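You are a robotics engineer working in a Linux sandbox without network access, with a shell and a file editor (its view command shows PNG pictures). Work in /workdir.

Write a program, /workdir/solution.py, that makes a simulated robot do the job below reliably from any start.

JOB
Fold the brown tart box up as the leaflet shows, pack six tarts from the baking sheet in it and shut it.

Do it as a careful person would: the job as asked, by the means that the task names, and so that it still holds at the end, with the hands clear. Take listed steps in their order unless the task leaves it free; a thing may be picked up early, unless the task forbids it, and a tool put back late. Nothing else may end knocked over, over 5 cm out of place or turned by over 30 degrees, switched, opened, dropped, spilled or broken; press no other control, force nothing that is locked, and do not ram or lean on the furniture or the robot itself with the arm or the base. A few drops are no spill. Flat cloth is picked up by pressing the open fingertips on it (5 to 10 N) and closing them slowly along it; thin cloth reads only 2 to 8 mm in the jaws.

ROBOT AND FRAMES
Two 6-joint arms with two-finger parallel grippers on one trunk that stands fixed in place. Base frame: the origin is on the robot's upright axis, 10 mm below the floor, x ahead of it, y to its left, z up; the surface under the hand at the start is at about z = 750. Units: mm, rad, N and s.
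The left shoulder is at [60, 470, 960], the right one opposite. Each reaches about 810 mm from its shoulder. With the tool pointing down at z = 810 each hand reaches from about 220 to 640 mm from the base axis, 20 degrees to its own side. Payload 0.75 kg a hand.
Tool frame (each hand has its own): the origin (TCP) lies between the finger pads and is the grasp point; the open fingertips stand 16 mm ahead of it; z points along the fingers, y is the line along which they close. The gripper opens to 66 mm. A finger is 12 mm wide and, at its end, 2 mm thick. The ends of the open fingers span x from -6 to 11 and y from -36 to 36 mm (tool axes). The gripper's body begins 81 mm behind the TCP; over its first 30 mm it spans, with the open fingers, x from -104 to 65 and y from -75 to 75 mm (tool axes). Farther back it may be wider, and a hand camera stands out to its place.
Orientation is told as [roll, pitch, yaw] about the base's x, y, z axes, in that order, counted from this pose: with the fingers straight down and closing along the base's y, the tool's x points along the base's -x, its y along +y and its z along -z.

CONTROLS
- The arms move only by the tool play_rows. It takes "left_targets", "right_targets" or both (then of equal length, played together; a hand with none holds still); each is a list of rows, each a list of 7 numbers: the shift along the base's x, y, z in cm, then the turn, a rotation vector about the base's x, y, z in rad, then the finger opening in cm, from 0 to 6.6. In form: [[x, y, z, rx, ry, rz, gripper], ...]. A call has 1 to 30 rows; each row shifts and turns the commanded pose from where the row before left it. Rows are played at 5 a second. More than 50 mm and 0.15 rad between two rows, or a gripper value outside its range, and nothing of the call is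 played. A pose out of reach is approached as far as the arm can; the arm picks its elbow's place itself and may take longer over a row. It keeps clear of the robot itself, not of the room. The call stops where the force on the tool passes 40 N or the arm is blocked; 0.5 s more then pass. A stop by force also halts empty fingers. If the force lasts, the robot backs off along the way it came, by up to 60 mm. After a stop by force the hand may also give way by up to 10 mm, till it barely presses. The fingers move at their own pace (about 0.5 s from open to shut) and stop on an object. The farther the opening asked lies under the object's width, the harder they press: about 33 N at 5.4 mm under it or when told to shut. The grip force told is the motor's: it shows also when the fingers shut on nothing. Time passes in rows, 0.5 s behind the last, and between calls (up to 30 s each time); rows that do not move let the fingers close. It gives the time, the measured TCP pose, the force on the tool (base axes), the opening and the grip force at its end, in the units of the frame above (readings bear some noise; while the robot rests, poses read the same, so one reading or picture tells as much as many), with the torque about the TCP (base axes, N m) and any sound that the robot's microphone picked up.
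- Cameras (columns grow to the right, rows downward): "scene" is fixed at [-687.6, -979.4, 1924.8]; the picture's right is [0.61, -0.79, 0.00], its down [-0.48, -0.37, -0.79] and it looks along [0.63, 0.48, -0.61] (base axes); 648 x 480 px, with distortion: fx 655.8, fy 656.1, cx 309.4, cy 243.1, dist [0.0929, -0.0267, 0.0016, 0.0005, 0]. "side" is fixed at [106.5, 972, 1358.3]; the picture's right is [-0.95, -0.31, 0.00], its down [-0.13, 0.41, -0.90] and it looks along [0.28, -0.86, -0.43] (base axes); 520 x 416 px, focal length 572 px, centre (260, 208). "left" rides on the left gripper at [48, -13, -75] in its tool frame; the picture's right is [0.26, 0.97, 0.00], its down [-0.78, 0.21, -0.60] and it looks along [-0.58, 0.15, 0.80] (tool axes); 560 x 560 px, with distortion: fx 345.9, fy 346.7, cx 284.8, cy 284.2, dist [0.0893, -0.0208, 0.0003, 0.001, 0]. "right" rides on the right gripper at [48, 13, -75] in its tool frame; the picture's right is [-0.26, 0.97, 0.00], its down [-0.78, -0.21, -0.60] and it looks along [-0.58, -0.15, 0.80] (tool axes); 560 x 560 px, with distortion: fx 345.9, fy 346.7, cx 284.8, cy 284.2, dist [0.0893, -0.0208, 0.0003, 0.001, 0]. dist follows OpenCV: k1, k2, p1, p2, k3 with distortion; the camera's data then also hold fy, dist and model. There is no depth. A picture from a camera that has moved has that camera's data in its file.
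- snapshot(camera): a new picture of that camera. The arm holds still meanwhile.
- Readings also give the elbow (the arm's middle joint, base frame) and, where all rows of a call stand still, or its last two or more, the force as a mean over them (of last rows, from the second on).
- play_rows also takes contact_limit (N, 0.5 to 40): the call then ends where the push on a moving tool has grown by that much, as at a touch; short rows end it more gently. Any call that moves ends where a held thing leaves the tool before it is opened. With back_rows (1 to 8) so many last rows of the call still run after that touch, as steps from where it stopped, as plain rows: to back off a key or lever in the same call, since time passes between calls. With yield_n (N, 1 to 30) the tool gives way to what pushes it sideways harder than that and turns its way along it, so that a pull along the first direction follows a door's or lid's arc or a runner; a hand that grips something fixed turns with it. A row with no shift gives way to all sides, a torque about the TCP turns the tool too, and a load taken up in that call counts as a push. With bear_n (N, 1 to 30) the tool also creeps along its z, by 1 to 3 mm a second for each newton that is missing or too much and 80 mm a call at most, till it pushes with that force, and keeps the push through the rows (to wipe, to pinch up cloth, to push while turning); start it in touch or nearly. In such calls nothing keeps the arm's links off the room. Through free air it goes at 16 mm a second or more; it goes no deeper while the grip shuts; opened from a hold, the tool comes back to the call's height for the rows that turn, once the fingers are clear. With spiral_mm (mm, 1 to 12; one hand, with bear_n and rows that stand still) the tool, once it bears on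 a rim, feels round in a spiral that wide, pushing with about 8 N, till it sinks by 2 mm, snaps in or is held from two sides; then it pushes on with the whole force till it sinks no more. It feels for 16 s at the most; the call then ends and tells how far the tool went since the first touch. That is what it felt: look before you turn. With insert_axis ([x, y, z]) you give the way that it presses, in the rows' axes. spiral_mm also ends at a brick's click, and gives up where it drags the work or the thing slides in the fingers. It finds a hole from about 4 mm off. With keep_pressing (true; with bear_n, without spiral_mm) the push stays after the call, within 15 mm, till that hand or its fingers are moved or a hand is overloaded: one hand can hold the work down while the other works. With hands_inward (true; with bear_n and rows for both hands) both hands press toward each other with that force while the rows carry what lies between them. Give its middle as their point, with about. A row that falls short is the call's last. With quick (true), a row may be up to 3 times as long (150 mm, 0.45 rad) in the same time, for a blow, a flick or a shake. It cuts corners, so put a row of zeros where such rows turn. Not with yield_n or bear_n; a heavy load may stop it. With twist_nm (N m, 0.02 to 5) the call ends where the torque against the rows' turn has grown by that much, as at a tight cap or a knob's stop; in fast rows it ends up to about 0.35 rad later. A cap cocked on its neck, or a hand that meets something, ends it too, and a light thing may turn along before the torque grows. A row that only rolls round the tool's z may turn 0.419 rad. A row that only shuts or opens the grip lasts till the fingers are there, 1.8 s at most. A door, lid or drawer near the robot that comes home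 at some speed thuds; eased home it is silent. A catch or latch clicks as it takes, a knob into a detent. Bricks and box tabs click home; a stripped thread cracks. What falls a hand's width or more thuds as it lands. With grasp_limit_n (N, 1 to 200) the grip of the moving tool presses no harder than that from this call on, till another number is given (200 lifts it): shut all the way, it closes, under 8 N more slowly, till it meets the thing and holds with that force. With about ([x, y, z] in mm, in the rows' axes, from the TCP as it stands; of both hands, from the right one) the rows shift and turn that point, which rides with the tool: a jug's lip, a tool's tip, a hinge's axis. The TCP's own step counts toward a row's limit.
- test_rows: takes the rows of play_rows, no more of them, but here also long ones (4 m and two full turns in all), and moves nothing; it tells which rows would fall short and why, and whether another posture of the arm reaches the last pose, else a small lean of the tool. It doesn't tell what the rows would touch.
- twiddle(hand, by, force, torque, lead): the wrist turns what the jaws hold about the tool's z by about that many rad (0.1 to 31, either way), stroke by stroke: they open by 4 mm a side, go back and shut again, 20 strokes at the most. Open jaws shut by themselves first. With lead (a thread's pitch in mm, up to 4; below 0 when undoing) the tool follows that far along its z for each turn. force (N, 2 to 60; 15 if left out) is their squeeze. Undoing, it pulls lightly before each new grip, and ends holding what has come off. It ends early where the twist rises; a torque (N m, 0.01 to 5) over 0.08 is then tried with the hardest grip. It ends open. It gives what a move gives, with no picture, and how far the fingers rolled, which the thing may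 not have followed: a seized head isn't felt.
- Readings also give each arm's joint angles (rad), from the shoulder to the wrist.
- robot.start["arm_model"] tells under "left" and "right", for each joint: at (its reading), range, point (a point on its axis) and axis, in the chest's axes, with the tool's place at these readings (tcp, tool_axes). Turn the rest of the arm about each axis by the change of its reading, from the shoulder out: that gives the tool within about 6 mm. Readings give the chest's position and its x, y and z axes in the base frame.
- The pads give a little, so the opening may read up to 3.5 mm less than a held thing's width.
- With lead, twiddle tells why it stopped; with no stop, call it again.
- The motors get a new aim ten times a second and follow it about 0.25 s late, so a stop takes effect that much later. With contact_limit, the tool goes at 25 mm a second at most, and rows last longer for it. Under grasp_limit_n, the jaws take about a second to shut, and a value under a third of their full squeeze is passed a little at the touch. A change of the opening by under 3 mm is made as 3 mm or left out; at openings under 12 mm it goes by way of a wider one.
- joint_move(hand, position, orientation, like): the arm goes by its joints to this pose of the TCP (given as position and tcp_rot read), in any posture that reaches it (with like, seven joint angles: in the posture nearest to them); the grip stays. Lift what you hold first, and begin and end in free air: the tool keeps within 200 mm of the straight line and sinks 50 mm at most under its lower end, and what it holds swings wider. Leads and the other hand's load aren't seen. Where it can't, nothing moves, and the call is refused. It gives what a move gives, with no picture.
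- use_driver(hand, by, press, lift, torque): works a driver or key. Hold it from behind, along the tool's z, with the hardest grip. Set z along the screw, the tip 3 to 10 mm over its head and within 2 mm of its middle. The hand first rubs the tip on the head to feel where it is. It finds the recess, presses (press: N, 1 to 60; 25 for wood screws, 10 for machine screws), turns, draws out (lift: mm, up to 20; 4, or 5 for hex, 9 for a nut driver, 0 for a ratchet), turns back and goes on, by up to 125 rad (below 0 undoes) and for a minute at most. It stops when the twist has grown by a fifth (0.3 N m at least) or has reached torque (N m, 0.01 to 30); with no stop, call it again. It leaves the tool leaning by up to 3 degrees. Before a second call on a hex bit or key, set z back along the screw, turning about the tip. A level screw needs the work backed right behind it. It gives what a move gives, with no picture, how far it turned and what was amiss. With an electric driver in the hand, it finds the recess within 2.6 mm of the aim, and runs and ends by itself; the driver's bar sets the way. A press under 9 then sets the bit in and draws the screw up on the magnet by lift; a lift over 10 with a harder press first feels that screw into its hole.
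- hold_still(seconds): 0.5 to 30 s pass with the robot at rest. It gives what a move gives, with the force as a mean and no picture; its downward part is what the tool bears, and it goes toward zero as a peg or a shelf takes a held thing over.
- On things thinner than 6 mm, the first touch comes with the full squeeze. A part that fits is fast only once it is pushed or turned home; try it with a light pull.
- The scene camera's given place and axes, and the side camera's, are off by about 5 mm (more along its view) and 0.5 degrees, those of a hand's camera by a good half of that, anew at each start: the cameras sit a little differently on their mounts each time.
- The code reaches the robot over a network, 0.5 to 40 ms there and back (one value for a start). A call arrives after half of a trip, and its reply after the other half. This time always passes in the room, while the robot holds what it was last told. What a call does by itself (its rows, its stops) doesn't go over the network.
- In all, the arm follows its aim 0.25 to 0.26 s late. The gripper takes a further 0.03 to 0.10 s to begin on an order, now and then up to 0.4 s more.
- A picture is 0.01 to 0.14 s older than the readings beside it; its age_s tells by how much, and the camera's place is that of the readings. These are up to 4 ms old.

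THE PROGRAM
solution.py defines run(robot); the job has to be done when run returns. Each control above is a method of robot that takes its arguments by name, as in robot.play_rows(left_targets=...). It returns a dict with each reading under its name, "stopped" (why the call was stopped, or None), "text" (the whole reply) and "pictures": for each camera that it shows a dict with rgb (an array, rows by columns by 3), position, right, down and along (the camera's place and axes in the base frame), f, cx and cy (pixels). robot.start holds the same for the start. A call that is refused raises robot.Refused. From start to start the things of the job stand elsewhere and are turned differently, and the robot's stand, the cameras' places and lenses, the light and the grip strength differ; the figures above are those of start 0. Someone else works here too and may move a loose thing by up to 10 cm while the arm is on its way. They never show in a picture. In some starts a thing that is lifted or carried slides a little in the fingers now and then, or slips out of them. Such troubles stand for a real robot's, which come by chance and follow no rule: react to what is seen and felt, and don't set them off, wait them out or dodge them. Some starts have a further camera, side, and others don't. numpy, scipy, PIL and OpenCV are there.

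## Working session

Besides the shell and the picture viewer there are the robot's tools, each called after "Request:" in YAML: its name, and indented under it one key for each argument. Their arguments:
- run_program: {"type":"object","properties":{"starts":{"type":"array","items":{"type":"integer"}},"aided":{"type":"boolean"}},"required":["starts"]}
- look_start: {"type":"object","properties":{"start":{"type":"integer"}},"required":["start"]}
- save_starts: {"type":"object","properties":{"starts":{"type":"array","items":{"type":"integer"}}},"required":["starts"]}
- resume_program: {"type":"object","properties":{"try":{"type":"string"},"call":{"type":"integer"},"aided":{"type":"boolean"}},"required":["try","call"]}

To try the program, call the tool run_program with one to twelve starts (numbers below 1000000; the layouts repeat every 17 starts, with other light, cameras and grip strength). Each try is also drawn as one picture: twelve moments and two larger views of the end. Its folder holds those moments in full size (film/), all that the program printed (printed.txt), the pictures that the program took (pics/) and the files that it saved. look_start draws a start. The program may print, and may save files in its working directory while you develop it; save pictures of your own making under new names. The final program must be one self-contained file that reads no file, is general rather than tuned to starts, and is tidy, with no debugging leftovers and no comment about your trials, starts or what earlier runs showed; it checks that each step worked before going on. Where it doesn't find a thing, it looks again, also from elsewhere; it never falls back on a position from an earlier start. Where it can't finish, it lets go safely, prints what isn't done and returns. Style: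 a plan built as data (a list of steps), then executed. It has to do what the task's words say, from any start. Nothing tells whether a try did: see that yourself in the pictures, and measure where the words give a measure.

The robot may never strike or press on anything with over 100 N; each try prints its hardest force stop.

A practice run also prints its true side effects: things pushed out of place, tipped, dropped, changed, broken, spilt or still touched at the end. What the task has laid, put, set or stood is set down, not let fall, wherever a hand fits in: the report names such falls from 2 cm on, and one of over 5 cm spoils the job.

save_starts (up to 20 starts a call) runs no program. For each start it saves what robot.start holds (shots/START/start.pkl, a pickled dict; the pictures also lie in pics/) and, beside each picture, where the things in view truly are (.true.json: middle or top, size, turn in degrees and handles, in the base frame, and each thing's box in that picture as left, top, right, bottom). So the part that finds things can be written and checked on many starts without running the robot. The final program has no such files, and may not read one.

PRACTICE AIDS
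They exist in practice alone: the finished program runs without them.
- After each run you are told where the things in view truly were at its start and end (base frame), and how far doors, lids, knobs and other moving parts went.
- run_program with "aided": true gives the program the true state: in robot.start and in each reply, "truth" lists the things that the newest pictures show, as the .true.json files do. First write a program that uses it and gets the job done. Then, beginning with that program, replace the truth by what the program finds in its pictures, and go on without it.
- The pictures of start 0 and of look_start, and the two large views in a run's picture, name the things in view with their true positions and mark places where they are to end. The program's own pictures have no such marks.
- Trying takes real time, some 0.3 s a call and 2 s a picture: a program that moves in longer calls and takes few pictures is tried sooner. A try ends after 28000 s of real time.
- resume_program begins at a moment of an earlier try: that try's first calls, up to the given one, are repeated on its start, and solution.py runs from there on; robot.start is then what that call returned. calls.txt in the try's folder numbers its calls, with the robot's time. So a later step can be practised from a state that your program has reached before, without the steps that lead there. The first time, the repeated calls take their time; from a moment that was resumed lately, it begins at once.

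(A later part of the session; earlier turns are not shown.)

```bash
cd /workdir && wc -l src/*.py && cat src/f_folds.py
```

```text
   311 src/a_arm.py
   121 src/b_box.py
   260 src/c_see.py
    68 src/d_room.py
   173 src/e_bench.py
   438 src/f_folds.py
   187 src/g_work.py
   207 src/h_tarts.py
    57 src/i_plan.py
    83 src/z_dev.py
  1905 total


# ---------------------------------------------------------------- how the hands fold card

TOE_IN, START_TILT, FLAT, SLIDING = 5.5, -3.0, 7.0, 60.0
OPEN, PRESS, FIRM_PRESS, SETTING_TIME = 65.5, 20.0, 24.0, 3.0
LEANING_OVER = ((-3.2, 0.55), (-2.9, 0.7), (-2.5, 0.9), (-1.6, 1), (0, 1))
FRONT, WALL, WALL_TOP, INNER_WALL, LID = 81.6, 51.1, 6.7, 47.4, 153.0
CORRECTING, TOUCHING = (-1, -1, 0), (0, 0, 1)


@dataclass
class Move:
    """What one hand does next."""
    hand: str
    poses: list                 # in the box's frame
    speed: float = 0            # mm a row; at 0 the hand finds its own way
    squeeze: float = 200
    dwell: float = 0            # seconds to wait afterwards
    gap: float = None           # only the jaws move, to this opening
    glance: dict = None         # check the box's place afterwards, with the folds as they are by then
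    heed: tuple = (0, 0, 0)     # how the later poses follow what the hand is off its last one
    when: callable = None       # a condition on what the hand has felt


@dataclass
class Felt:
    """What a hand has felt in its moves so far, in the box's frame."""
    offset: np.ndarray
    miss: np.ndarray = None
    fingertips: tuple = ()
    gap: float = 0
    clicks: int = 0


def provided(condition, *moves):
    """Moves that are done only if the condition is met when the first of them is due."""
    return [replace(move, when=condition) for move in moves]


def as_long_as(condition, groups):
    """Groups of moves; the condition is checked anew before each."""
    return [move for group in groups for move in provided(lambda felt: condition(felt), *group)]


def on_table(felt):
    """Whether the lower fingertip still stands on the table, with the other one over the card."""
    lower, upper = np.sort(np.array(felt.fingertips)[..., 2]).T
    return upper[-1] - lower[-1] > (3.2 if lower[-1] > lower.min() + 0.4 else 1.6)


def jaws(hand, gap, squeeze=200, dwell=0):
    return Move(hand, [], 40, squeeze, dwell, gap)


def by_finger(tip, R, gap, other, press=0.0):
    """The pose with one fingertip bearing at `tip`, and the other one off it in the direction `other`."""
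    half = np.sign(R[:, 1] @ other) * gap / 2
    return Pose(tip + half * R[:, 1], R, gap, -press * Z, -half)


def rising(outward, angle):
    return cos(angle) * heading(outward) + sin(angle) * Z


def chain(x, outward, *links):
    """The end of a chain of (fold, length) links that begins at the floor's front or back crease."""
    folds, lengths = zip(*links)
    return vec(x, FRONT * sin(outward), CARD / 2) + lengths @ np.array([rising(outward, a) for a in np.cumsum(folds)])


@dataclass
class Stroke:
    """One finger bears on the card inside a crease; the other takes the face's edge up and over as the hand leans in."""
    crease: tuple
    outward: float
    length: float
    start: float                # the face's fold now
    inside: float               # how far inside the crease the finger bears, if the jaws open so wide
    knee: tuple = (0, 0, 0)     # a short face in between: its length, its fold, the most that the face bends against it
    overhang: float = 0         # room for what stands up beyond the face's edge
    steepest: float = 45        # the hand's greatest tilt
    farthest: float = 180       # the greatest fold that the pushing finger may feel
    press: float = PRESS

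    def __post_init__(self):
        self.crease, self.out = vec(*self.crease, 0), heading(self.outward)
        inside, self.inside = self.inside, 0
        out, self.height = np.maximum(self.edge(self.start, 0), (-self.length, 0))
        self.under = min(0.148 * self.height + 3.5, 0.5 * self.height)
        self.outside = max(out + 5 - self.under, 9)
        self.inside = min(inside, OPEN - self.outside)

    def axes(self, tilt):
        return tool((self.outward + 90) % 180, tilt, self.outward)

    def foot(self, angle, tilt):
        """The face's inner edge from the bearing fingertip: outward, and up."""
        length, fold, bend = self.knee
        fold = max(fold, angle - bend)
        return self.inside + length * cos(fold), length * sin(fold) - CARD / 2 - 2 * sin(max(tilt, 0))

    def edge(self, angle, tilt):
        """The face's outer edge from the bearing fingertip: across the jaws, and up along the fingers."""
        out, high = self.foot(angle, tilt)
        out += self.length * cos(angle) + CARD / 2 * sin(angle)
        high += self.length * sin(angle) - CARD / 2 * cos(angle)
        return out * cos(tilt) + high * sin(tilt), high * cos(tilt) - out * sin(tilt)

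    def gap(self, angle, tilt):
        if angle < 90 + tilt - TOE_IN:
            across, along = self.edge(angle, tilt)
            return across - along * sin(TOE_IN)
        out, high = self.foot(angle, tilt)
        return (CARD / 2 + out * sin(angle) - high * cos(angle)) / sin(angle - tilt)

    def pose(self, tilt, gap, press=0.0, slack=0.0, leaning=1.0):
        tip = self.crease - self.inside * self.out + (CARD - 0.3 + 2 * sin(max(tilt, 0))) * Z
        pose = by_finger(tip, self.axes(tilt), gap, self.out)
        return replace(pose, gap=gap - slack, force=-press * (Z + 0.15 * (leaning > 0) * self.out), lever=leaning * pose.lever)

    def following(self, pairs, press):
        return [self.pose(tilt, self.gap(angle, tilt), press) for angle, tilt in pairs]

    def lifting(self, goal):
        """Pairs of fold angle and tilt at which the edge stays put on the pad."""
        held, pairs = self.edge(self.start, START_TILT)[1], [(self.start, START_TILT)]
        while pairs[-1][0] < min(goal, pairs[-1][1] + SLIDING):
            angle = min(pairs[-1][0] + 6, goal)
            tilt = min(np.arange(START_TILT, 60, 0.25), key=lambda t: abs(self.edge(angle, t)[1] - held))
            if tilt > self.steepest:
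                break
            pairs.append((angle, tilt))
        return pairs

    def closing(self, first, leaning, goal):
        """The pairs that follow once the edge can slide on the pad; at last the fingertip pushes the face."""
        pairs, radius = [], self.length - 19
        if first - leaning < SLIDING or first >= goal:
            return pairs
        for angle in np.linspace(first, goal, int((goal - first) / 6) + 2)[1:]:
            upright = max(angle, 90)
            tilt = np.degrees(np.arctan2(radius * sin(upright) - CARD / 2 * (1 + cos(upright)) + 2,
                                         self.inside + radius * cos(upright)))
            tilt = leaning + min(1, (angle - first) / min(30, goal - first)) * (min(tilt, self.steepest) - leaning)
            across, along = self.edge(angle, tilt)
            if across + along * sin(TOE_IN) < 2:
                break
            pairs.append((angle, tilt))
        return pairs

    def descent(self):
        gap = self.inside + self.outside
        down = self.pose(START_TILT, gap, leaning=0)
        wide = down.moved((self.under + self.overhang - (66 - gap) / 2 * (self.start > 45)) * self.out,
                          gap=66 if self.start > 45 else gap)
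        return [Move("right", [wide.up(max(75, self.height + 45))], glance={}),
                Move("right", [wide.up(max(7, self.height / 2))], 10),
                Move("right", [down.up(2), down, replace(down, force=-6 * Z)], 3, heed=TOUCHING)]

    def pinched(self, angle, tilt, slack, leaning=1.0):
        """A pose of a lift; the jaws may close by `slack`, though not till a finger slides onto the crease."""
        room = (self.inside - 2.4) * cos(tilt) if self.inside > 4 and self.start >= FLAT else slack
        press = np.interp(tilt, (14, 28, 45), (FIRM_PRESS if self.start < 12 else self.press, self.press - 2, self.press - 4))
        slack *= np.clip((SLIDING - angle + tilt) / 25, 0, 1)
        return self.pose(tilt, self.gap(angle, tilt), press, min(room, slack), leaning)

    def pinching(self, pairs):
        """A face that lies low is pinched edgewise, lightly, so that it comes up with the leaning hand."""
        slack, squeeze = (9, 9) if self.start < 12 else (6, 7)
        self.inside, self.crease = self.inside - 2, self.crease - self.out
        gap = self.gap(self.start, START_TILT)
        bearing = [self.pose(START_TILT, gap, press, leaning=share) for press, share in ((6, 0), (6, 0), (self.press, 0.3))]
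        leaning = [self.pinched(self.start, tilt, slack, share) for tilt, share in LEANING_OVER]
        return [Move("right", bearing, 4, 9), Move("right", leaning + [self.pinched(*pair, slack) for pair in pairs[1:]], 15, squeeze)]

    def picking(self, goal):
        """For a flat face the hand stands on its outer finger beside the edge, and leans over to the inner one
        till the outer only just leaves the table. Then the jaws close, and the hand lifts bit by bit while the edge holds."""
        self.inside = OPEN - self.length - (0 if self.overhang else 3.5)
        self.crease = self.crease - min(self.overhang, 2) * self.out
        down = by_finger(self.crease + (OPEN - self.inside) * self.out, self.axes(-5.5), OPEN, -self.out, 7)
        wide, pairs, shut = down.moved(1.5 * self.overhang * self.out), self.lifting(goal), OPEN - 17
        leaning = [self.pose(-4 + 0.5 * k, OPEN, FIRM_PRESS, leaning=min(1, 0.45 + 0.15 * k)) for k in range(11)]
        lift = [replace(self.pinched(angle, np.interp(angle, *zip(*pairs)), 9), gap=shut)
                for angle in np.r_[7:12:2, 12:22:0.5, 22:34, 34:pairs[-1][0]:3]]
        return [Move("right", [wide.up(75)], glance={}), Move("right", [wide.up(18)], 10),
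                Move("right", [wide.up(9), down.up(8)], 3, heed=CORRECTING),
                Move("right", [down.up(4), down.up(0), down], 3, heed=TOUCHING),
                *[Move("right", [self.pose(-4.5, OPEN, press, leaning=0.3)], 4) for press in (17, FIRM_PRESS - 2)],
                *as_long_as(on_table, [[Move("right", [pose], 15, 11)] for pose in leaning]), jaws("right", shut, 18, 0.5),
                *as_long_as(lambda felt: felt.gap > shut + 3, [[Move("right", [pose], 15, 18)] for pose in lift]),
                *self.release(pairs)]

    def pushing(self, pairs):
        return [Move("right", [self.pose(START_TILT, self.inside + self.outside, self.press)], 4), *self.stages(pairs)]

    def gives(self, felt):
        """Whether the face may be pushed on: the hand is not forced up, and the fold has not gone too far."""
        tip = max(felt.fingertips[-1], key=lambda tip: tip[2]) - self.crease
        return felt.miss[2] < 4 and np.degrees(np.arctan2(tip[2] - CARD / 2, tip @ self.out)) < self.farthest

    def stages(self, pairs):
        """Push the face over in short moves; near the end, only for as long as it gives."""
        early = self.following([pair for pair in pairs if pair[0] <= 147], self.press)
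        late = self.following(pairs[len(early):], self.press)
        return ([Move("right", early[first:first + 2], 6) for first in range(0, len(early), 2)]
                + as_long_as(self.gives, [[Move("right", [pose], 6)] for pose in late]))

    def release(self, pairs):
        """Hold the fold till it has set, then let it spring back without dragging on it."""
        last, tilt = pairs[-1]
        back = Move("right", [self.pose(tilt, min(66, self.gap(last, tilt) + wider), 7) for wider in (3, 12)], 4, 8)
        if last > 145:
            back = Move("right", self.following([pair for pair in pairs[::-1] if 110 < pair[0] < 142][::2], 8), 4)
        tilt = max(tilt, 30)
        return [Move("right", [], 1, dwell=SETTING_TIME), back,
                Move("right", [self.pose(tilt / 2, 66, 4), self.pose(0.4 * tilt, 66).up(10), self.pose(0, 66).up(75)], 11)]

    def moves(self, goal):
        if self.start < FLAT:
            return self.picking(goal)
        moves, pairs = self.descent(), self.lifting(goal)
        rest = self.closing(*pairs[-1], goal)
        moves += self.pinching(pairs) + self.stages(rest) if self.start < 45 else self.pushing(pairs[1:] + rest)
        return moves + self.release(pairs + rest)


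def fold_face(angles, name, goal, inside, farthest=180):
    """A face that falls just short after a full stroke is folded a little farther."""
    panel, start = PANELS[name], max(angles[name], 0)
    return Stroke(panel.crease, panel.outward, panel.length, start, inside, farthest=farthest + max(start - 76, 0)).moves(goal)


def break_wall_top(angles):
    """Lift the inner wall's edge, with the bearing finger behind both creases of the wall top."""
    edge = chain(0, 90, (0, WALL), (angles["wall top"], WALL_TOP), (angles["inner wall"], INNER_WALL))
    start = np.degrees(np.arctan2(edge[2] - CARD / 2, edge[1] - FRONT - WALL))
    return Stroke(PANELS["wall top"].crease, 90, WALL_TOP + INNER_WALL, max(start, 0), 12).moves(80)


def break_inner_wall(angles):
    """Lift the inner wall's edge while the bearing finger keeps the wall top flat."""
    start = angles["wall top"] + angles["inner wall"] - 12
    return Stroke(PANELS["inner wall"].crease, 90, INNER_WALL, max(start, 8), 0.5).moves(70)


def curl(angles, bend, upright, goal, inside):
    """Draw the inner wall over the front wall, so that both creases of the wall top give."""
    stroke = Stroke(PANELS["wall top"].crease, 90, INNER_WALL, angles["wall top"] + angles["inner wall"], inside,
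                    (WALL_TOP, angles["wall top"], bend))
    pairs = stroke.lifting(goal)
    first, leaning = pairs[-1]
    upright = max(first + 1, upright)
    pairs += [(angle, np.interp(angle, (first, upright, goal), (leaning, max(leaning, min(upright - 84.5, 24)), 47)))
              for angle in np.linspace(first, goal, int((goal - first) / 6) + 2)[1:]]
    return stroke.descent() + stroke.pushing(pairs) + stroke.release(pairs)


def front_stroke(angles, x=0, **manner):
    length = WALL + CARD / 2 + WALL_TOP * cos(angles["wall top"])
    return Stroke((x, FRONT), 90, length, max(angles["front wall"], 0), 26, **manner)


def raise_front(angles):
    overhang = INNER_WALL * cos(angles["front wall"] + angles["wall top"] + angles["inner wall"])
    return front_stroke(angles, overhang=max(overhang, 0) + 7 * (angles["front wall"] < FLAT)).moves(90)


def fold_ear(angles, name):
    """One finger bears on the floor like the leg of a compass; the other sweeps the ear round."""
    hinge = vec(*PANELS[name].crease, 0)
    side, end = np.sign(hinge[:2])

    def pose(sweep, gap, press=PRESS + 1):
        toward = end * (90 + side * sweep)
        return by_finger(hinge + vec(-20 * side, -39 * end, CARD), tool(side * end * sweep, 6, toward), gap, heading(toward), press)

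    path = np.array([(-65, 66), (-45, 66), (-18, 66), (0, 58), (14, 44), (30, 30), (46, 18), (62, 6)])
    down, free = pose(*path[0], 0), pose(0, 58, 5)
    return [Move("right", [down.up(110)], glance={}), Move("right", [down.up(6)], 10), Move("right", [down, pose(*path[0])], 3),
            *[Move("right", [pose(*step) for step in np.linspace(a, b, 4)[1:]], 9) for a, b in zip(path, path[1:])],
            Move("right", [], 1, dwell=SETTING_TIME),
            Move("right", [pose(46, 20), pose(30, 33), pose(14, 47), free, free.up(6), free.up(90)], 14)]


def side_grip(name):
    return Pose(vec(*PANELS[name].crease, CARD / 2) + 22 * rising(PANELS[name].outward, 91), tool(90, 1, PANELS[name].outward), 45)


def straighten(angles, name, shift=None):
    """Hold a side upright by its faces, and with `shift` carry the box along the table by it."""
    here = side_grip(name)
    there = shift.place(here) if shift else here
    return [Move("right", [here.up(60)], glance={}), Move("right", [here.up(35), here], 8), jaws("right", 0, 20),
            Move("right", [replace(there, gap=0)], 10, 20, dwell=1), jaws("right", 45), Move("right", [there, there.up(60)], 15)]


def drag(x, y, shift):
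    """Slide the flat blank with the open fingertips."""
    here = Pose(vec(x, y, CARD), tool(20), 66, -12 * Z)
    there = here.moved(shift.origin + 10 * unit(shift.origin))
    return [Move("right", [here.up(70)], glance={}), Move("right", [here.up(3)], 12), Move("right", [here.up(0), here], 4),
            Move("right", [there], 8), Move("right", [there.up(0), there.up(70)], 12)]


def capping(x, y, z, gap, tilt=45, press=0):
    return by_finger(vec(x, y, z), tool(0, tilt, -90), gap, Y, press)


def straddling(folds, depth, tilt=0, gap=None):
    """One fingertip on the inner wall, `depth` mm from its crease; the other finger outside the front wall."""
    tip = chain(62, 90, *zip((*folds, -90), (WALL, WALL_TOP, depth, CARD / 2)))
    width = FRONT + CARD / 2 - tip[1]
    gap = gap or width + max(0, sin(tilt - TOE_IN)) * (50 - tip[2] - sin(tilt) * width / 2)
    return by_finger(tip, tool(0, tilt, 90) @ turn(Y, 10), gap, Y)


def on_wall_top(x, y, z, press):
    """The shut fingers bear on the card with their sides, which do not catch on it."""
    return Pose(vec(x, y, z), tool(-70, 54, -70), 0, -press * Z)


def tabs_out(felt):
    """Whether the inner wall is down between the jaws, though its tabs have not both clicked."""
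    return felt.clicks < 2 and felt.gap < 20


def roll_over(angles):
    """The right hand stands the front wall up, the left keeps it there, the right curls the inner wall into its slots.
    If the tabs do not click, the left hand presses the wall's top down while the right nips it again."""
    lower_side = min(SIDES, key=angles.get)
    if angles["front wall"] < 26:
        return raise_front(angles)
    if angles[lower_side] < 76:
        return straighten(angles, lower_side)
    hold, press, above = on_wall_top(-71, 52, 55, 14), on_wall_top(-54, 69, 57, 24), straddling((84, 85, 28), 36, gap=58)
    curling = [straddling(*step) for step in (((88, 90, 45), 35, 4), ((90, 92, 55), 37, 10), ((90, 95, 63), 42, 12),
                                              ((90, 88, 76), 42, 12), ((90, 80, 91), 42, 11), ((90, 70, 110), 42, 9))]
    nip, ease = jaws("right", 0, dwell=1.5), Move("right", [replace(curling[-1], gap=17)] * 3, 6)
    leave = Move("left", [hold.up(22), hold.up(47).moved(65 * Y), hold.up(92).moved(vec(-50, 165, 0))], 10)
    if angles["front wall"] > 80:
        rolling = [Move("right", [curling[-1].up(90, gap=40)], glance={}), Move("right", [curling[-1].up(0, gap=40)], 6)]
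    else:
        standing = front_stroke(angles, 12, steepest=39, press=17).moves(88)[:-3]
        last = [pose for move in standing for pose in move.poses][-1]
        free = by_finger(last.p + last.lever * last.R[:, 1], last.R, 66, Y).up(6)
        rolling = [*standing, Move("left", [hold.up(62), hold.up(27)], 12), Move("left", [hold.up(3), hold], 4),
                   Move("right", [replace(last, force=-4 * Z), free.up(-5), free], 3),
                   Move("right", [free.back(70).moved(-8 * Y), free.up(64).back(90)], 10),
                   Move("right", [above.up(70)], 25, glance={"front wall": 85, "wall top": 70, "inner wall": 40}),
                   Move("right", [above.up(5), straddling((84, 88, 38), 36, gap=41)], 6), leave,
                   *[Move("right", [pose], 4) for pose in curling]]
    return [Move("left", [hold.up(140).moved(vec(-25, 145, 0))]), *rolling, nip, ease,
            *provided(tabs_out, nip, Move("left", [press.up(40), press.up(18)], 12), Move("left", [press.up(3), press], 4, dwell=1), ease),
            *as_long_as(tabs_out, [(nip, ease)] * 3), *provided(tabs_out, Move("left", [press.up(10)], 6), leave),
            Move("right", [*curling[-2::-1], above.up(5)], 6), Move("right", [above.up(15, gap=66), above.up(90, gap=66)], 12)]


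def held_by_front(moves):
    hold = on_wall_top(-40, 72, 59, 17)
    return [Move("left", [hold.up(60, gap=66)], glance={}), Move("left", [hold.up(25), hold.up(3), hold], 5), *moves,
            Move("left", [hold.up(5), hold.up(60)], 10)]


def iron_ear(angles, name):
    """Push a back ear nearly flat against its side, so that it stays clear of the back wall."""
    side = np.sign(PANELS[name].crease[0])

    def behind(fold, room=0):
        normal = vec(side * cos(fold), -sin(fold), 0)
        return Pose(vec(*PANELS[name].crease, 34) + 4.5 * Y + 28 * vec(-side * sin(fold), -cos(fold), 0)
                    + (CARD / 2 + room + np.abs(normal) @ [11, 9, 0]) * normal, tool(0, 16, 90), 0)

    start = behind(min(angles[name], 80), 8)
    return held_by_front([
        Move("right", [start.up(80)]),
        Move("right", [start.up(30), start, *map(behind, range(80, 171, 10))], 8, dwell=SETTING_TIME),
        Move("right", [*map(behind, range(160, 89, -20)), behind(85, 4), behind(85, 4).up(90)], 14)])


def on_lid(x, back, lid, along, depth=-CARD / 2):
    return chain(x, -90, (back, WALL), (lid, along), (90, depth))


def raise_back(angles):
    """Take the far wing by its faces and turn the back wall up with it."""
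    def wing(fold, gap=0):
        return Pose(on_lid(PANELS["far wing"].crease[0], fold, 0, 70, 22), tool(90, fold - 40, -90), gap)

    start = max(angles["back wall"], 0)
    first, last = wing(start, 40), wing(30, 36)
    return held_by_front([
        Move("right", [first.back(60).up(40)], glance={}), Move("right", [first.back(60), first], 10), jaws("right", 0, 12),
        Move("right", [wing(fold) for fold in np.linspace(start, 76, 8)], 8, 12, SETTING_TIME),
        Move("right", [wing(60), wing(45), wing(30)], 8, 12), jaws("right", 36),
        Move("right", [last.back(70), last.back(70).up(50)], 12)])


def shut_lid(angles):
    """The right hand pushes the lid over; the left tucks the flap in and presses the lid home."""
    def pusher(back, lid, along=125):
        steep = max(back + lid, 81)
        return Pose(on_lid(55, back, lid, LID) - (LID - along) * rising(-90, steep)
                    + (2.5 if steep < 150 else 1.5) * rising(-90, steep - 90), tool(0, 30, 90), 0)

    def tucker(ajar, flap, along=28, room=0):
        top = on_lid(-50, 90, 90 - ajar, 126)
        span = chain(-50, -90, (90, WALL), (90 - ajar, LID), (flap, along), (-90, CARD / 2 + room)) - top
        return capping(*top, np.linalg.norm(span), np.degrees(np.arctan2(-span[2], span[1])))

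    def presser(ajar, gap, tilt, press=0):
        return capping(*on_lid(-50, 90, 90 - ajar, 126), gap, tilt, press)

    back, lid, flap = angles["back wall"], angles["lid"], min(angles["flap"], 70)
    if lid < 20:
        way = ((22, 0), (35, 0), (45, 0), (55, 0), (65, 3), (78, 5), (88, 8), (89, 20), (89, 32), (89, 42), (90, 52), (90, 59))
    else:
        way = ((back - 6, lid - 5, 14), (60, 48, 14), (75, 48, 14), (91, 50, 14), (91, 56, 30), (91, 59, 70), (90, 60, 115))
    pushing = [pusher(*step) for step in way]
    stop, backing = Pose(vec(-45, 76, 56), tool(0, 45, -90), 0), Pose(vec(-50, -85, 14), tool(0, 35, 90), 0)
    behind, over, home = pushing[0].moved(-25 * Y), tucker(21, flap, room=6), presser(0, 60, 2)
    return [Move("left", [stop.up(60, gap=66)], glance={}), Move("left", [stop.up(25), stop.up(3), replace(stop, force=-12 * Z)], 6),
            Move("right", [behind.up(130)]), Move("right", [behind, pushing[0]], 10),
            *[Move("right", pushing[k:k + 4], 8) for k in range(1, len(pushing), 4)],
            Move("left", [stop.moved(vec(0, 8, 6)), stop.moved(vec(0, 90, 40), gap=66)], 12),
            Move("right", [pusher(90, 69, 110)], 6), Move("left", [], 1, glance={"back wall": 90, "lid": 69}),
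            Move("left", [over.moved(vec(0, 80, 40)), over.up(25), over], 10), Move("left", [tucker(20, flap + 5)], 6),
            Move("right", [pusher(90, 69, 110).up(20)], 6),
            Move("right", [replace(backing, p=vec(40, -100, 100)), backing.moved(-12 * Y), backing], 10),
            Move("left", [tucker(21, 75), tucker(22, 90), tucker(22, 103), tucker(20, 120)], 4),
            Move("left", [tucker(11, 120, 24)], 4),
            *[Move("left", [tucker(22, more - 12), tucker(22, more), tucker(20, more), tucker(11, more, 24)], 4,
                   when=lambda felt: felt.miss[2] > 6) for more in (132, 144, 156)],
            Move("left", [presser(10, 34, 25), presser(10, 38, 8), presser(8, 50, 2)], 4),
            Move("left", [presser(4, 60, 2), home, presser(-1, 60, 2, 3)], 4, dwell=SETTING_TIME),
            Move("right", [backing.moved(-15 * Y), backing.moved(vec(0, -60, 120), gap=66)], 12),
            Move("left", [home.up(8), home.moved(vec(0, 60, 100))], 8)]
```

```bash
cd /workdir && cat src/i_plan.py src/g_work.py
```

```text
# ---------------------------------------------------------------- the plan

@dataclass
class Step:
    name: str
    action: callable
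    details: tuple = ()


def folding(name, outcome, recipe, *details, wanted, enough, tries, counted=None, clicks=0):
    """A step that repeats a recipe till the creases, together, stay folded by so many degrees."""
    return Step(name, Folder.fold,
                (lambda angles: recipe(angles, *details), outcome, counted or outcome, wanted, enough, tries, clicks))


def hood(top, inner):
    return {"wall top": top, "inner wall": inner}


PLAN = [
    Step("find the flat box", Bench.survey),
    *[folding(f"fold the {side} up", {side: 85}, fold_face, side, 174, 57, 145, wanted=82, enough=78, tries=14) for side in SIDES],
    *[folding(f"fold the {ear} in", {ear: 85}, fold_ear, ear, wanted=74, enough=66, tries=2) for ear in EARS],
    folding("break the wall top's crease", hood(20, 0), break_wall_top, wanted=17, enough=12, tries=7),
    folding("break the inner wall's crease", hood(12, 32), break_inner_wall, wanted=41, enough=26, tries=4),
    folding("bend the inner wall up", hood(40, 32), curl, 60, 80, 126, 22, wanted=58, enough=52, tries=2),
    folding("bend the inner wall over", hood(56, 32), curl, 60, 120, 156, 42, wanted=82, enough=76, tries=2),
    folding("fold the front wall up", {"front wall": 45}, raise_front, wanted=32, enough=28, tries=3),
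    *[folding(f"set the {side} upright", {side: 88}, straighten, side, wanted=89, enough=70, tries=1) for side in SIDES[::-1]],
    folding("roll the inner wall over the ears", {"front wall": 90, **hood(84, 96)}, roll_over, wanted=82, enough=82, tries=4,
            counted=("front wall",), clicks=2),
    Step("take the tray as locked", Folder.lock, (LOCKED_TRAY,)),
    *[folding(f"fold the {wing} up", {wing: 96}, fold_face, wing, 168, 48, wanted=88, enough=82, tries=10) for wing in WINGS],
    folding("fold the flap up", {"flap": 55}, fold_face, "flap", 100, 26, wanted=48, enough=42, tries=7),
    *[folding(f"press the {ear} in", {ear: 95}, iron_ear, ear, wanted=88, enough=82, tries=2) for ear in EARS[2:]],
    folding("fold the back wall up", {"back wall": 32}, raise_back, wanted=18, enough=14, tries=2),
    Step("pack six tarts", Packer.pack),
    folding("shut the lid", {"back wall": 90, "lid": 90, "flap": 88}, shut_lid, wanted=174, enough=174, tries=3,
            counted=("back wall", "lid")),
]


def run(robot):
    worker = Packer(robot)
    troubles = (Failed, Stopped, Unreachable, robot.Refused)
    for number, step in enumerate(PLAN):
        try:
            step.action(worker, *step.details)
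        except troubles as why:
            print(f"Could not {step.name}: {why}. Not done:", "; ".join(each.name for each in PLAN[number:]))
            break
    else:
        print("The box is folded up, holds six tarts and is shut.")
    with contextlib.suppress(*troubles):
        worker.back_off()


# ---------------------------------------------------------------- working on the box

ROOMY, TIGHT = 25.0, -4.0


class Folder(Bench):
    """Keeps track of the box, puts it where the hands can work on it, and does the moves."""

    doubted, empty, locked = False, True, ()

    def vantage_points(self, arm, creases):
        """The two poses from which the camera tells most about the box's place and about these creases."""
        columns = [0, 1, 5] + [6 + CREASES.index(name) for name in creases]
        corners = self.box.corners()
        target = np.mean([corners[name].mean(0) for name in ("floor", *creases)], 0)
        options = []
        for x, y, yaw in itertools.product((-130, 0, 130), (-150, 0, 150), (-45, 0, 45, 90, 135)):
            pose = aimed(vec(target[0] + x, target[1] + y, self.room.level + 230), target, yaw)
            if self.comfortable(arm, pose):
                edges = self.foreseen(arm, pose)
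                slope = edges.slope[:, columns] * edges.trust[:, None]
                options.append((slope.T @ slope + 0.2 * np.eye(len(columns)), pose))
        pairs = sorted(itertools.combinations(options, 2), key=lambda pair: np.linalg.inv(pair[0][0] + pair[1][0]).diagonal()
                       @ np.r_[10, 10, 50, np.ones(len(creases))])
        return [pose for _, pose in pairs[0]] if pairs else self.overviews(arm)

    def look(self, outcome):
        """Measure where the box is and how it is folded; search the table for it if it is not where it was."""
        self.park(self.left)
        for needed in (0.76, 0.68, 0.58, 0.48):
            views = list(self.views_from(self.right, self.vantage_points(self.right, outcome)))
            box = measure_box(self.box, views, outcome, self.locked)
            good, total = agreement(box, views)
            self.report(box, views, outcome)  # DEV
            if good > max(needed * total, 40):
                self.box = box
                return
            views += self.views_from(self.right, self.overviews(self.right)[:3])
            places = [measure_box(place, views, outcome, self.locked)
                      for view in views for place in likely_places(self.box, view, count=2)
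                      if np.linalg.norm(place.origin - self.box.origin) < 250 and abs(place.yaw - self.box.yaw) < 110]
            found = max(places, key=lambda place: merit(place, views), default=self.box)
            self.box = replace(found, angles=self.box.angles) if merit(found, views) > 0 else self.box
        raise Failed("the box is not to be seen")

    def glance(self, arm, folds):
        """Whether the hand's camera still shows the box where it is thought to be; take up a small shift."""
        view, expected = self.picture(arm), self.box.folded(folds)
        box = fit_box(expected, [view], dict.fromkeys(expected.bent(self.locked), 3), 12, 2)
        good, total = agreement(box, [view], tolerance=2.5)
        dbg('  glance', self.box.local(box.origin)[:2], round(box.yaw - self.box.yaw, 1), f'{good:.0f}/{total:.0f}', self.off(box))  # DEV
        if good > max(0.5 * total, 30):
            self.box = replace(box, angles=self.box.angles)
        return good > 0.3 * total - 3

    def footing(self, box, outline):
        """How far the box may shift before it meets another thing or hangs over the table's edge."""
        R = turn(Z, box.yaw)
        points, bearing = box.origin + outline @ R.T, box.origin + BEARING_POINTS @ R.T
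        return min(self.room.clearance(points) - 5, self.room.at(self.room.from_edge, bearing).min(),
                   box.origin[0] - ROBOT_FRONT - 70)

    def margin(self, moves, box, hopeless=-1000):
        """By how many mm the moves stay within the arms' easy reach and clear of the room, with the box there."""
        least, postures = ROOMY, {}
        for move in moves:
            arm = self.arms[move.hand]
            for pose in map(box.place, move.poses[:-1][::3] + move.poses[-1:]):
                before = postures[arm] if move.speed else USUAL_POSTURE
                try:
                    postures[arm] = q = arm.solve(pose, before)
                except Unreachable:
                    return -1000
                least = min(least, arm.ease(q), self.clearance(arm, q, pose.gap))
                if move.speed and (q[4] * before[4] < 0 or np.abs(q - before).max() > 2.5):
                    return -1000
                if pose.force[2] < -10:
                    least = min(least, self.room.at(self.room.from_edge, pose.fingertips()).min() - 3,
                                (np.hypot(*(pose.p - arm.shoulder)[:2]) - 265) / 2)
                if least <= hopeless:
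                    return least
        return least

    def ways_to(self, place):
        """The ways in which the box can be brought to the place: by a side that stands, or by sliding it."""
        angles, shift = self.box.angles, Box(self.box.local(place.origin), place.yaw - self.box.yaw)
        return ([straighten(angles, name, shift) for name in SIDES if angles[name] > 65]
                + [drag(*spot, shift) for spot in ((0, -60), (60, 0), (-60, 0)) if not shift.yaw and self.empty])

    def better_place(self, moves, outline, present):
        """The moves that bring the box to the best place for these moves, if that is better than where it is."""
        best, best_place, best_way = present + 3, self.box, None
        passable = min(self.footing(self.box, outline), 0) - 1
        xs, ys, yaws = range(240, 501, 20), range(-420, 61, 30), range(-30, 31, 10)
        for _ in range(2):
            yaws = [self.box.yaw, *yaws] if max(self.box.angles[name] for name in SIDES) > 65 else [self.box.yaw]
            places = [Box(vec(x, y, self.room.level), yaw) for x, y, yaw in itertools.product(xs, ys, yaws)]
            for cost, place in sorted(((self.bother(place), place) for place in places), key=lambda pair: pair[0]):
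                score = self.footing(place, outline) - cost
                if score > best and (score := min(score, self.margin(moves, place, best + cost) - cost)) > best:
                    between = [Box(self.box.origin + t * (place.origin - self.box.origin),
                                   self.box.yaw + t * (place.yaw - self.box.yaw)) for t in np.arange(0.1, 1, 0.2)]
                    room, way = max(((self.margin(way, self.box), way) for way in self.ways_to(place)), key=lambda pair: pair[0])
                    if room > TIGHT and min(self.footing(box, outline) for box in between) > passable:
                        best, best_place, best_way = score, place, way
            xs, ys, yaws = vec(*best_place.origin[:2], best_place.yaw)[:, None] + np.outer((8, 12, 4), (-1, 0, 1))
        dbg('  place', round(present), '->', round(best), best_place.origin[:2], round(best_place.yaw), bool(best_way)); self.aimed_at = best_place  # DEV
        return best_place, best_way

    def bother(self, place):
        return 0.1 * abs(place.yaw) + 0.01 * np.linalg.norm(place.origin - self.box.origin)

    def prepare(self, recipe, creases=()):
        """Bring the box where the recipe's moves can be done, and give these moves."""
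        for left in (3, 2, 1, 0):
            moves, outline = recipe(self.box.angles), Box(np.zeros(3), 0, self.box.angles).cloud()
            room = self.margin(moves, self.box)
            present = min(room, self.footing(self.box, outline))
            if present >= (8 if left == 3 else 2) or not left:
                break
            place, way = self.better_place(moves, outline, present - self.bother(self.box))
            if not way:
                break
            self.perform(way)
            self.box = replace(place, angles=self.box.angles)
            self.look({name: self.box.angles[name] for name in creases})
        if room < TIGHT:
            raise Failed("there is no room for the hands")
        return moves

    def do(self, move, felt):
        arm, poses = self.arms[move.hand], [self.box.place(pose.moved(felt.offset)) for pose in move.poses]
        if move.gap is not None:
            poses = [replace(arm.goal, gap=move.gap)] * 2
        if not move.speed:
            self.travel(arm, *poses)
        elif poses:
            self.glide(arm, *poses, speed=move.speed, grasp_limit_n=move.squeeze)
        felt.miss, felt.gap = self.box.local(arm.tips().p) - self.box.local(arm.goal.p), arm.gap
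        felt.offset = felt.offset + move.heed * felt.miss
        felt.fingertips += (self.box.local(arm.tips().fingertips()) - felt.offset * Z,)
        self.show(arm, move, felt)  # DEV
        if move.speed and np.linalg.norm(felt.miss) > 22 or felt.offset[2] > 8:
            raise Stopped("the hand is held up")
        if move.dwell:
            self.take(self.robot.hold_still(seconds=move.dwell))
        if move.glance is not None and not self.glance(arm, move.glance) and not self.doubted:
            self.doubted = True
            raise Stopped("the box has moved")

    def perform(self, moves, aside=0.0):
        """Do the moves; back off if the box is not where it was seen, or if a hand is stopped or held up."""
        self.clicks, called_for, felt = 0, {None: True}, {hand: Felt(aside * (X + Y)) for hand in HANDS}
        try:
            self.park(self.other(self.arms[moves[0].hand]))
            for move in moves:
                self.number = [m is move for m in moves].index(True)  # DEV
                if move.when not in called_for:
                    called_for[move.when] = move.when(replace(felt[move.hand], clicks=self.clicks))
                if called_for[move.when]:
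                    self.do(move, felt[move.hand])
            self.doubted = False
        except (Stopped, Unreachable) as why:
            dbg('  !! back off:', repr(why))  # DEV
            self.back_off()

    def lock(self, folds):
        """Take these folds as fixed from now on."""
        self.box, self.locked = self.box.folded(folds), tuple(folds)

    def fold(self, recipe, outcome, counted, wanted, enough, tries, clicks):
        """Repeat the recipe till the counted creases together are folded as far as is wanted and have clicked,
        or at last are folded far enough. While they stay flat, each try is aimed a little differently."""
        def folded():
            return sum(self.box.angles[name] for name in counted)

        heard = 0
        for attempt in range(tries + 3):
            if folded() >= wanted and heard >= clicks or attempt >= tries and folded() >= enough:
                return
            self.perform(self.prepare(recipe, outcome), (0, 0, 2.5, -2.5)[attempt % 4] * (folded() < FLAT))
            heard = self.clicks + heard * (folded() >= wanted)
            self.look(outcome)
        if folded() < enough:
            raise Failed("the fold does not hold")
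```

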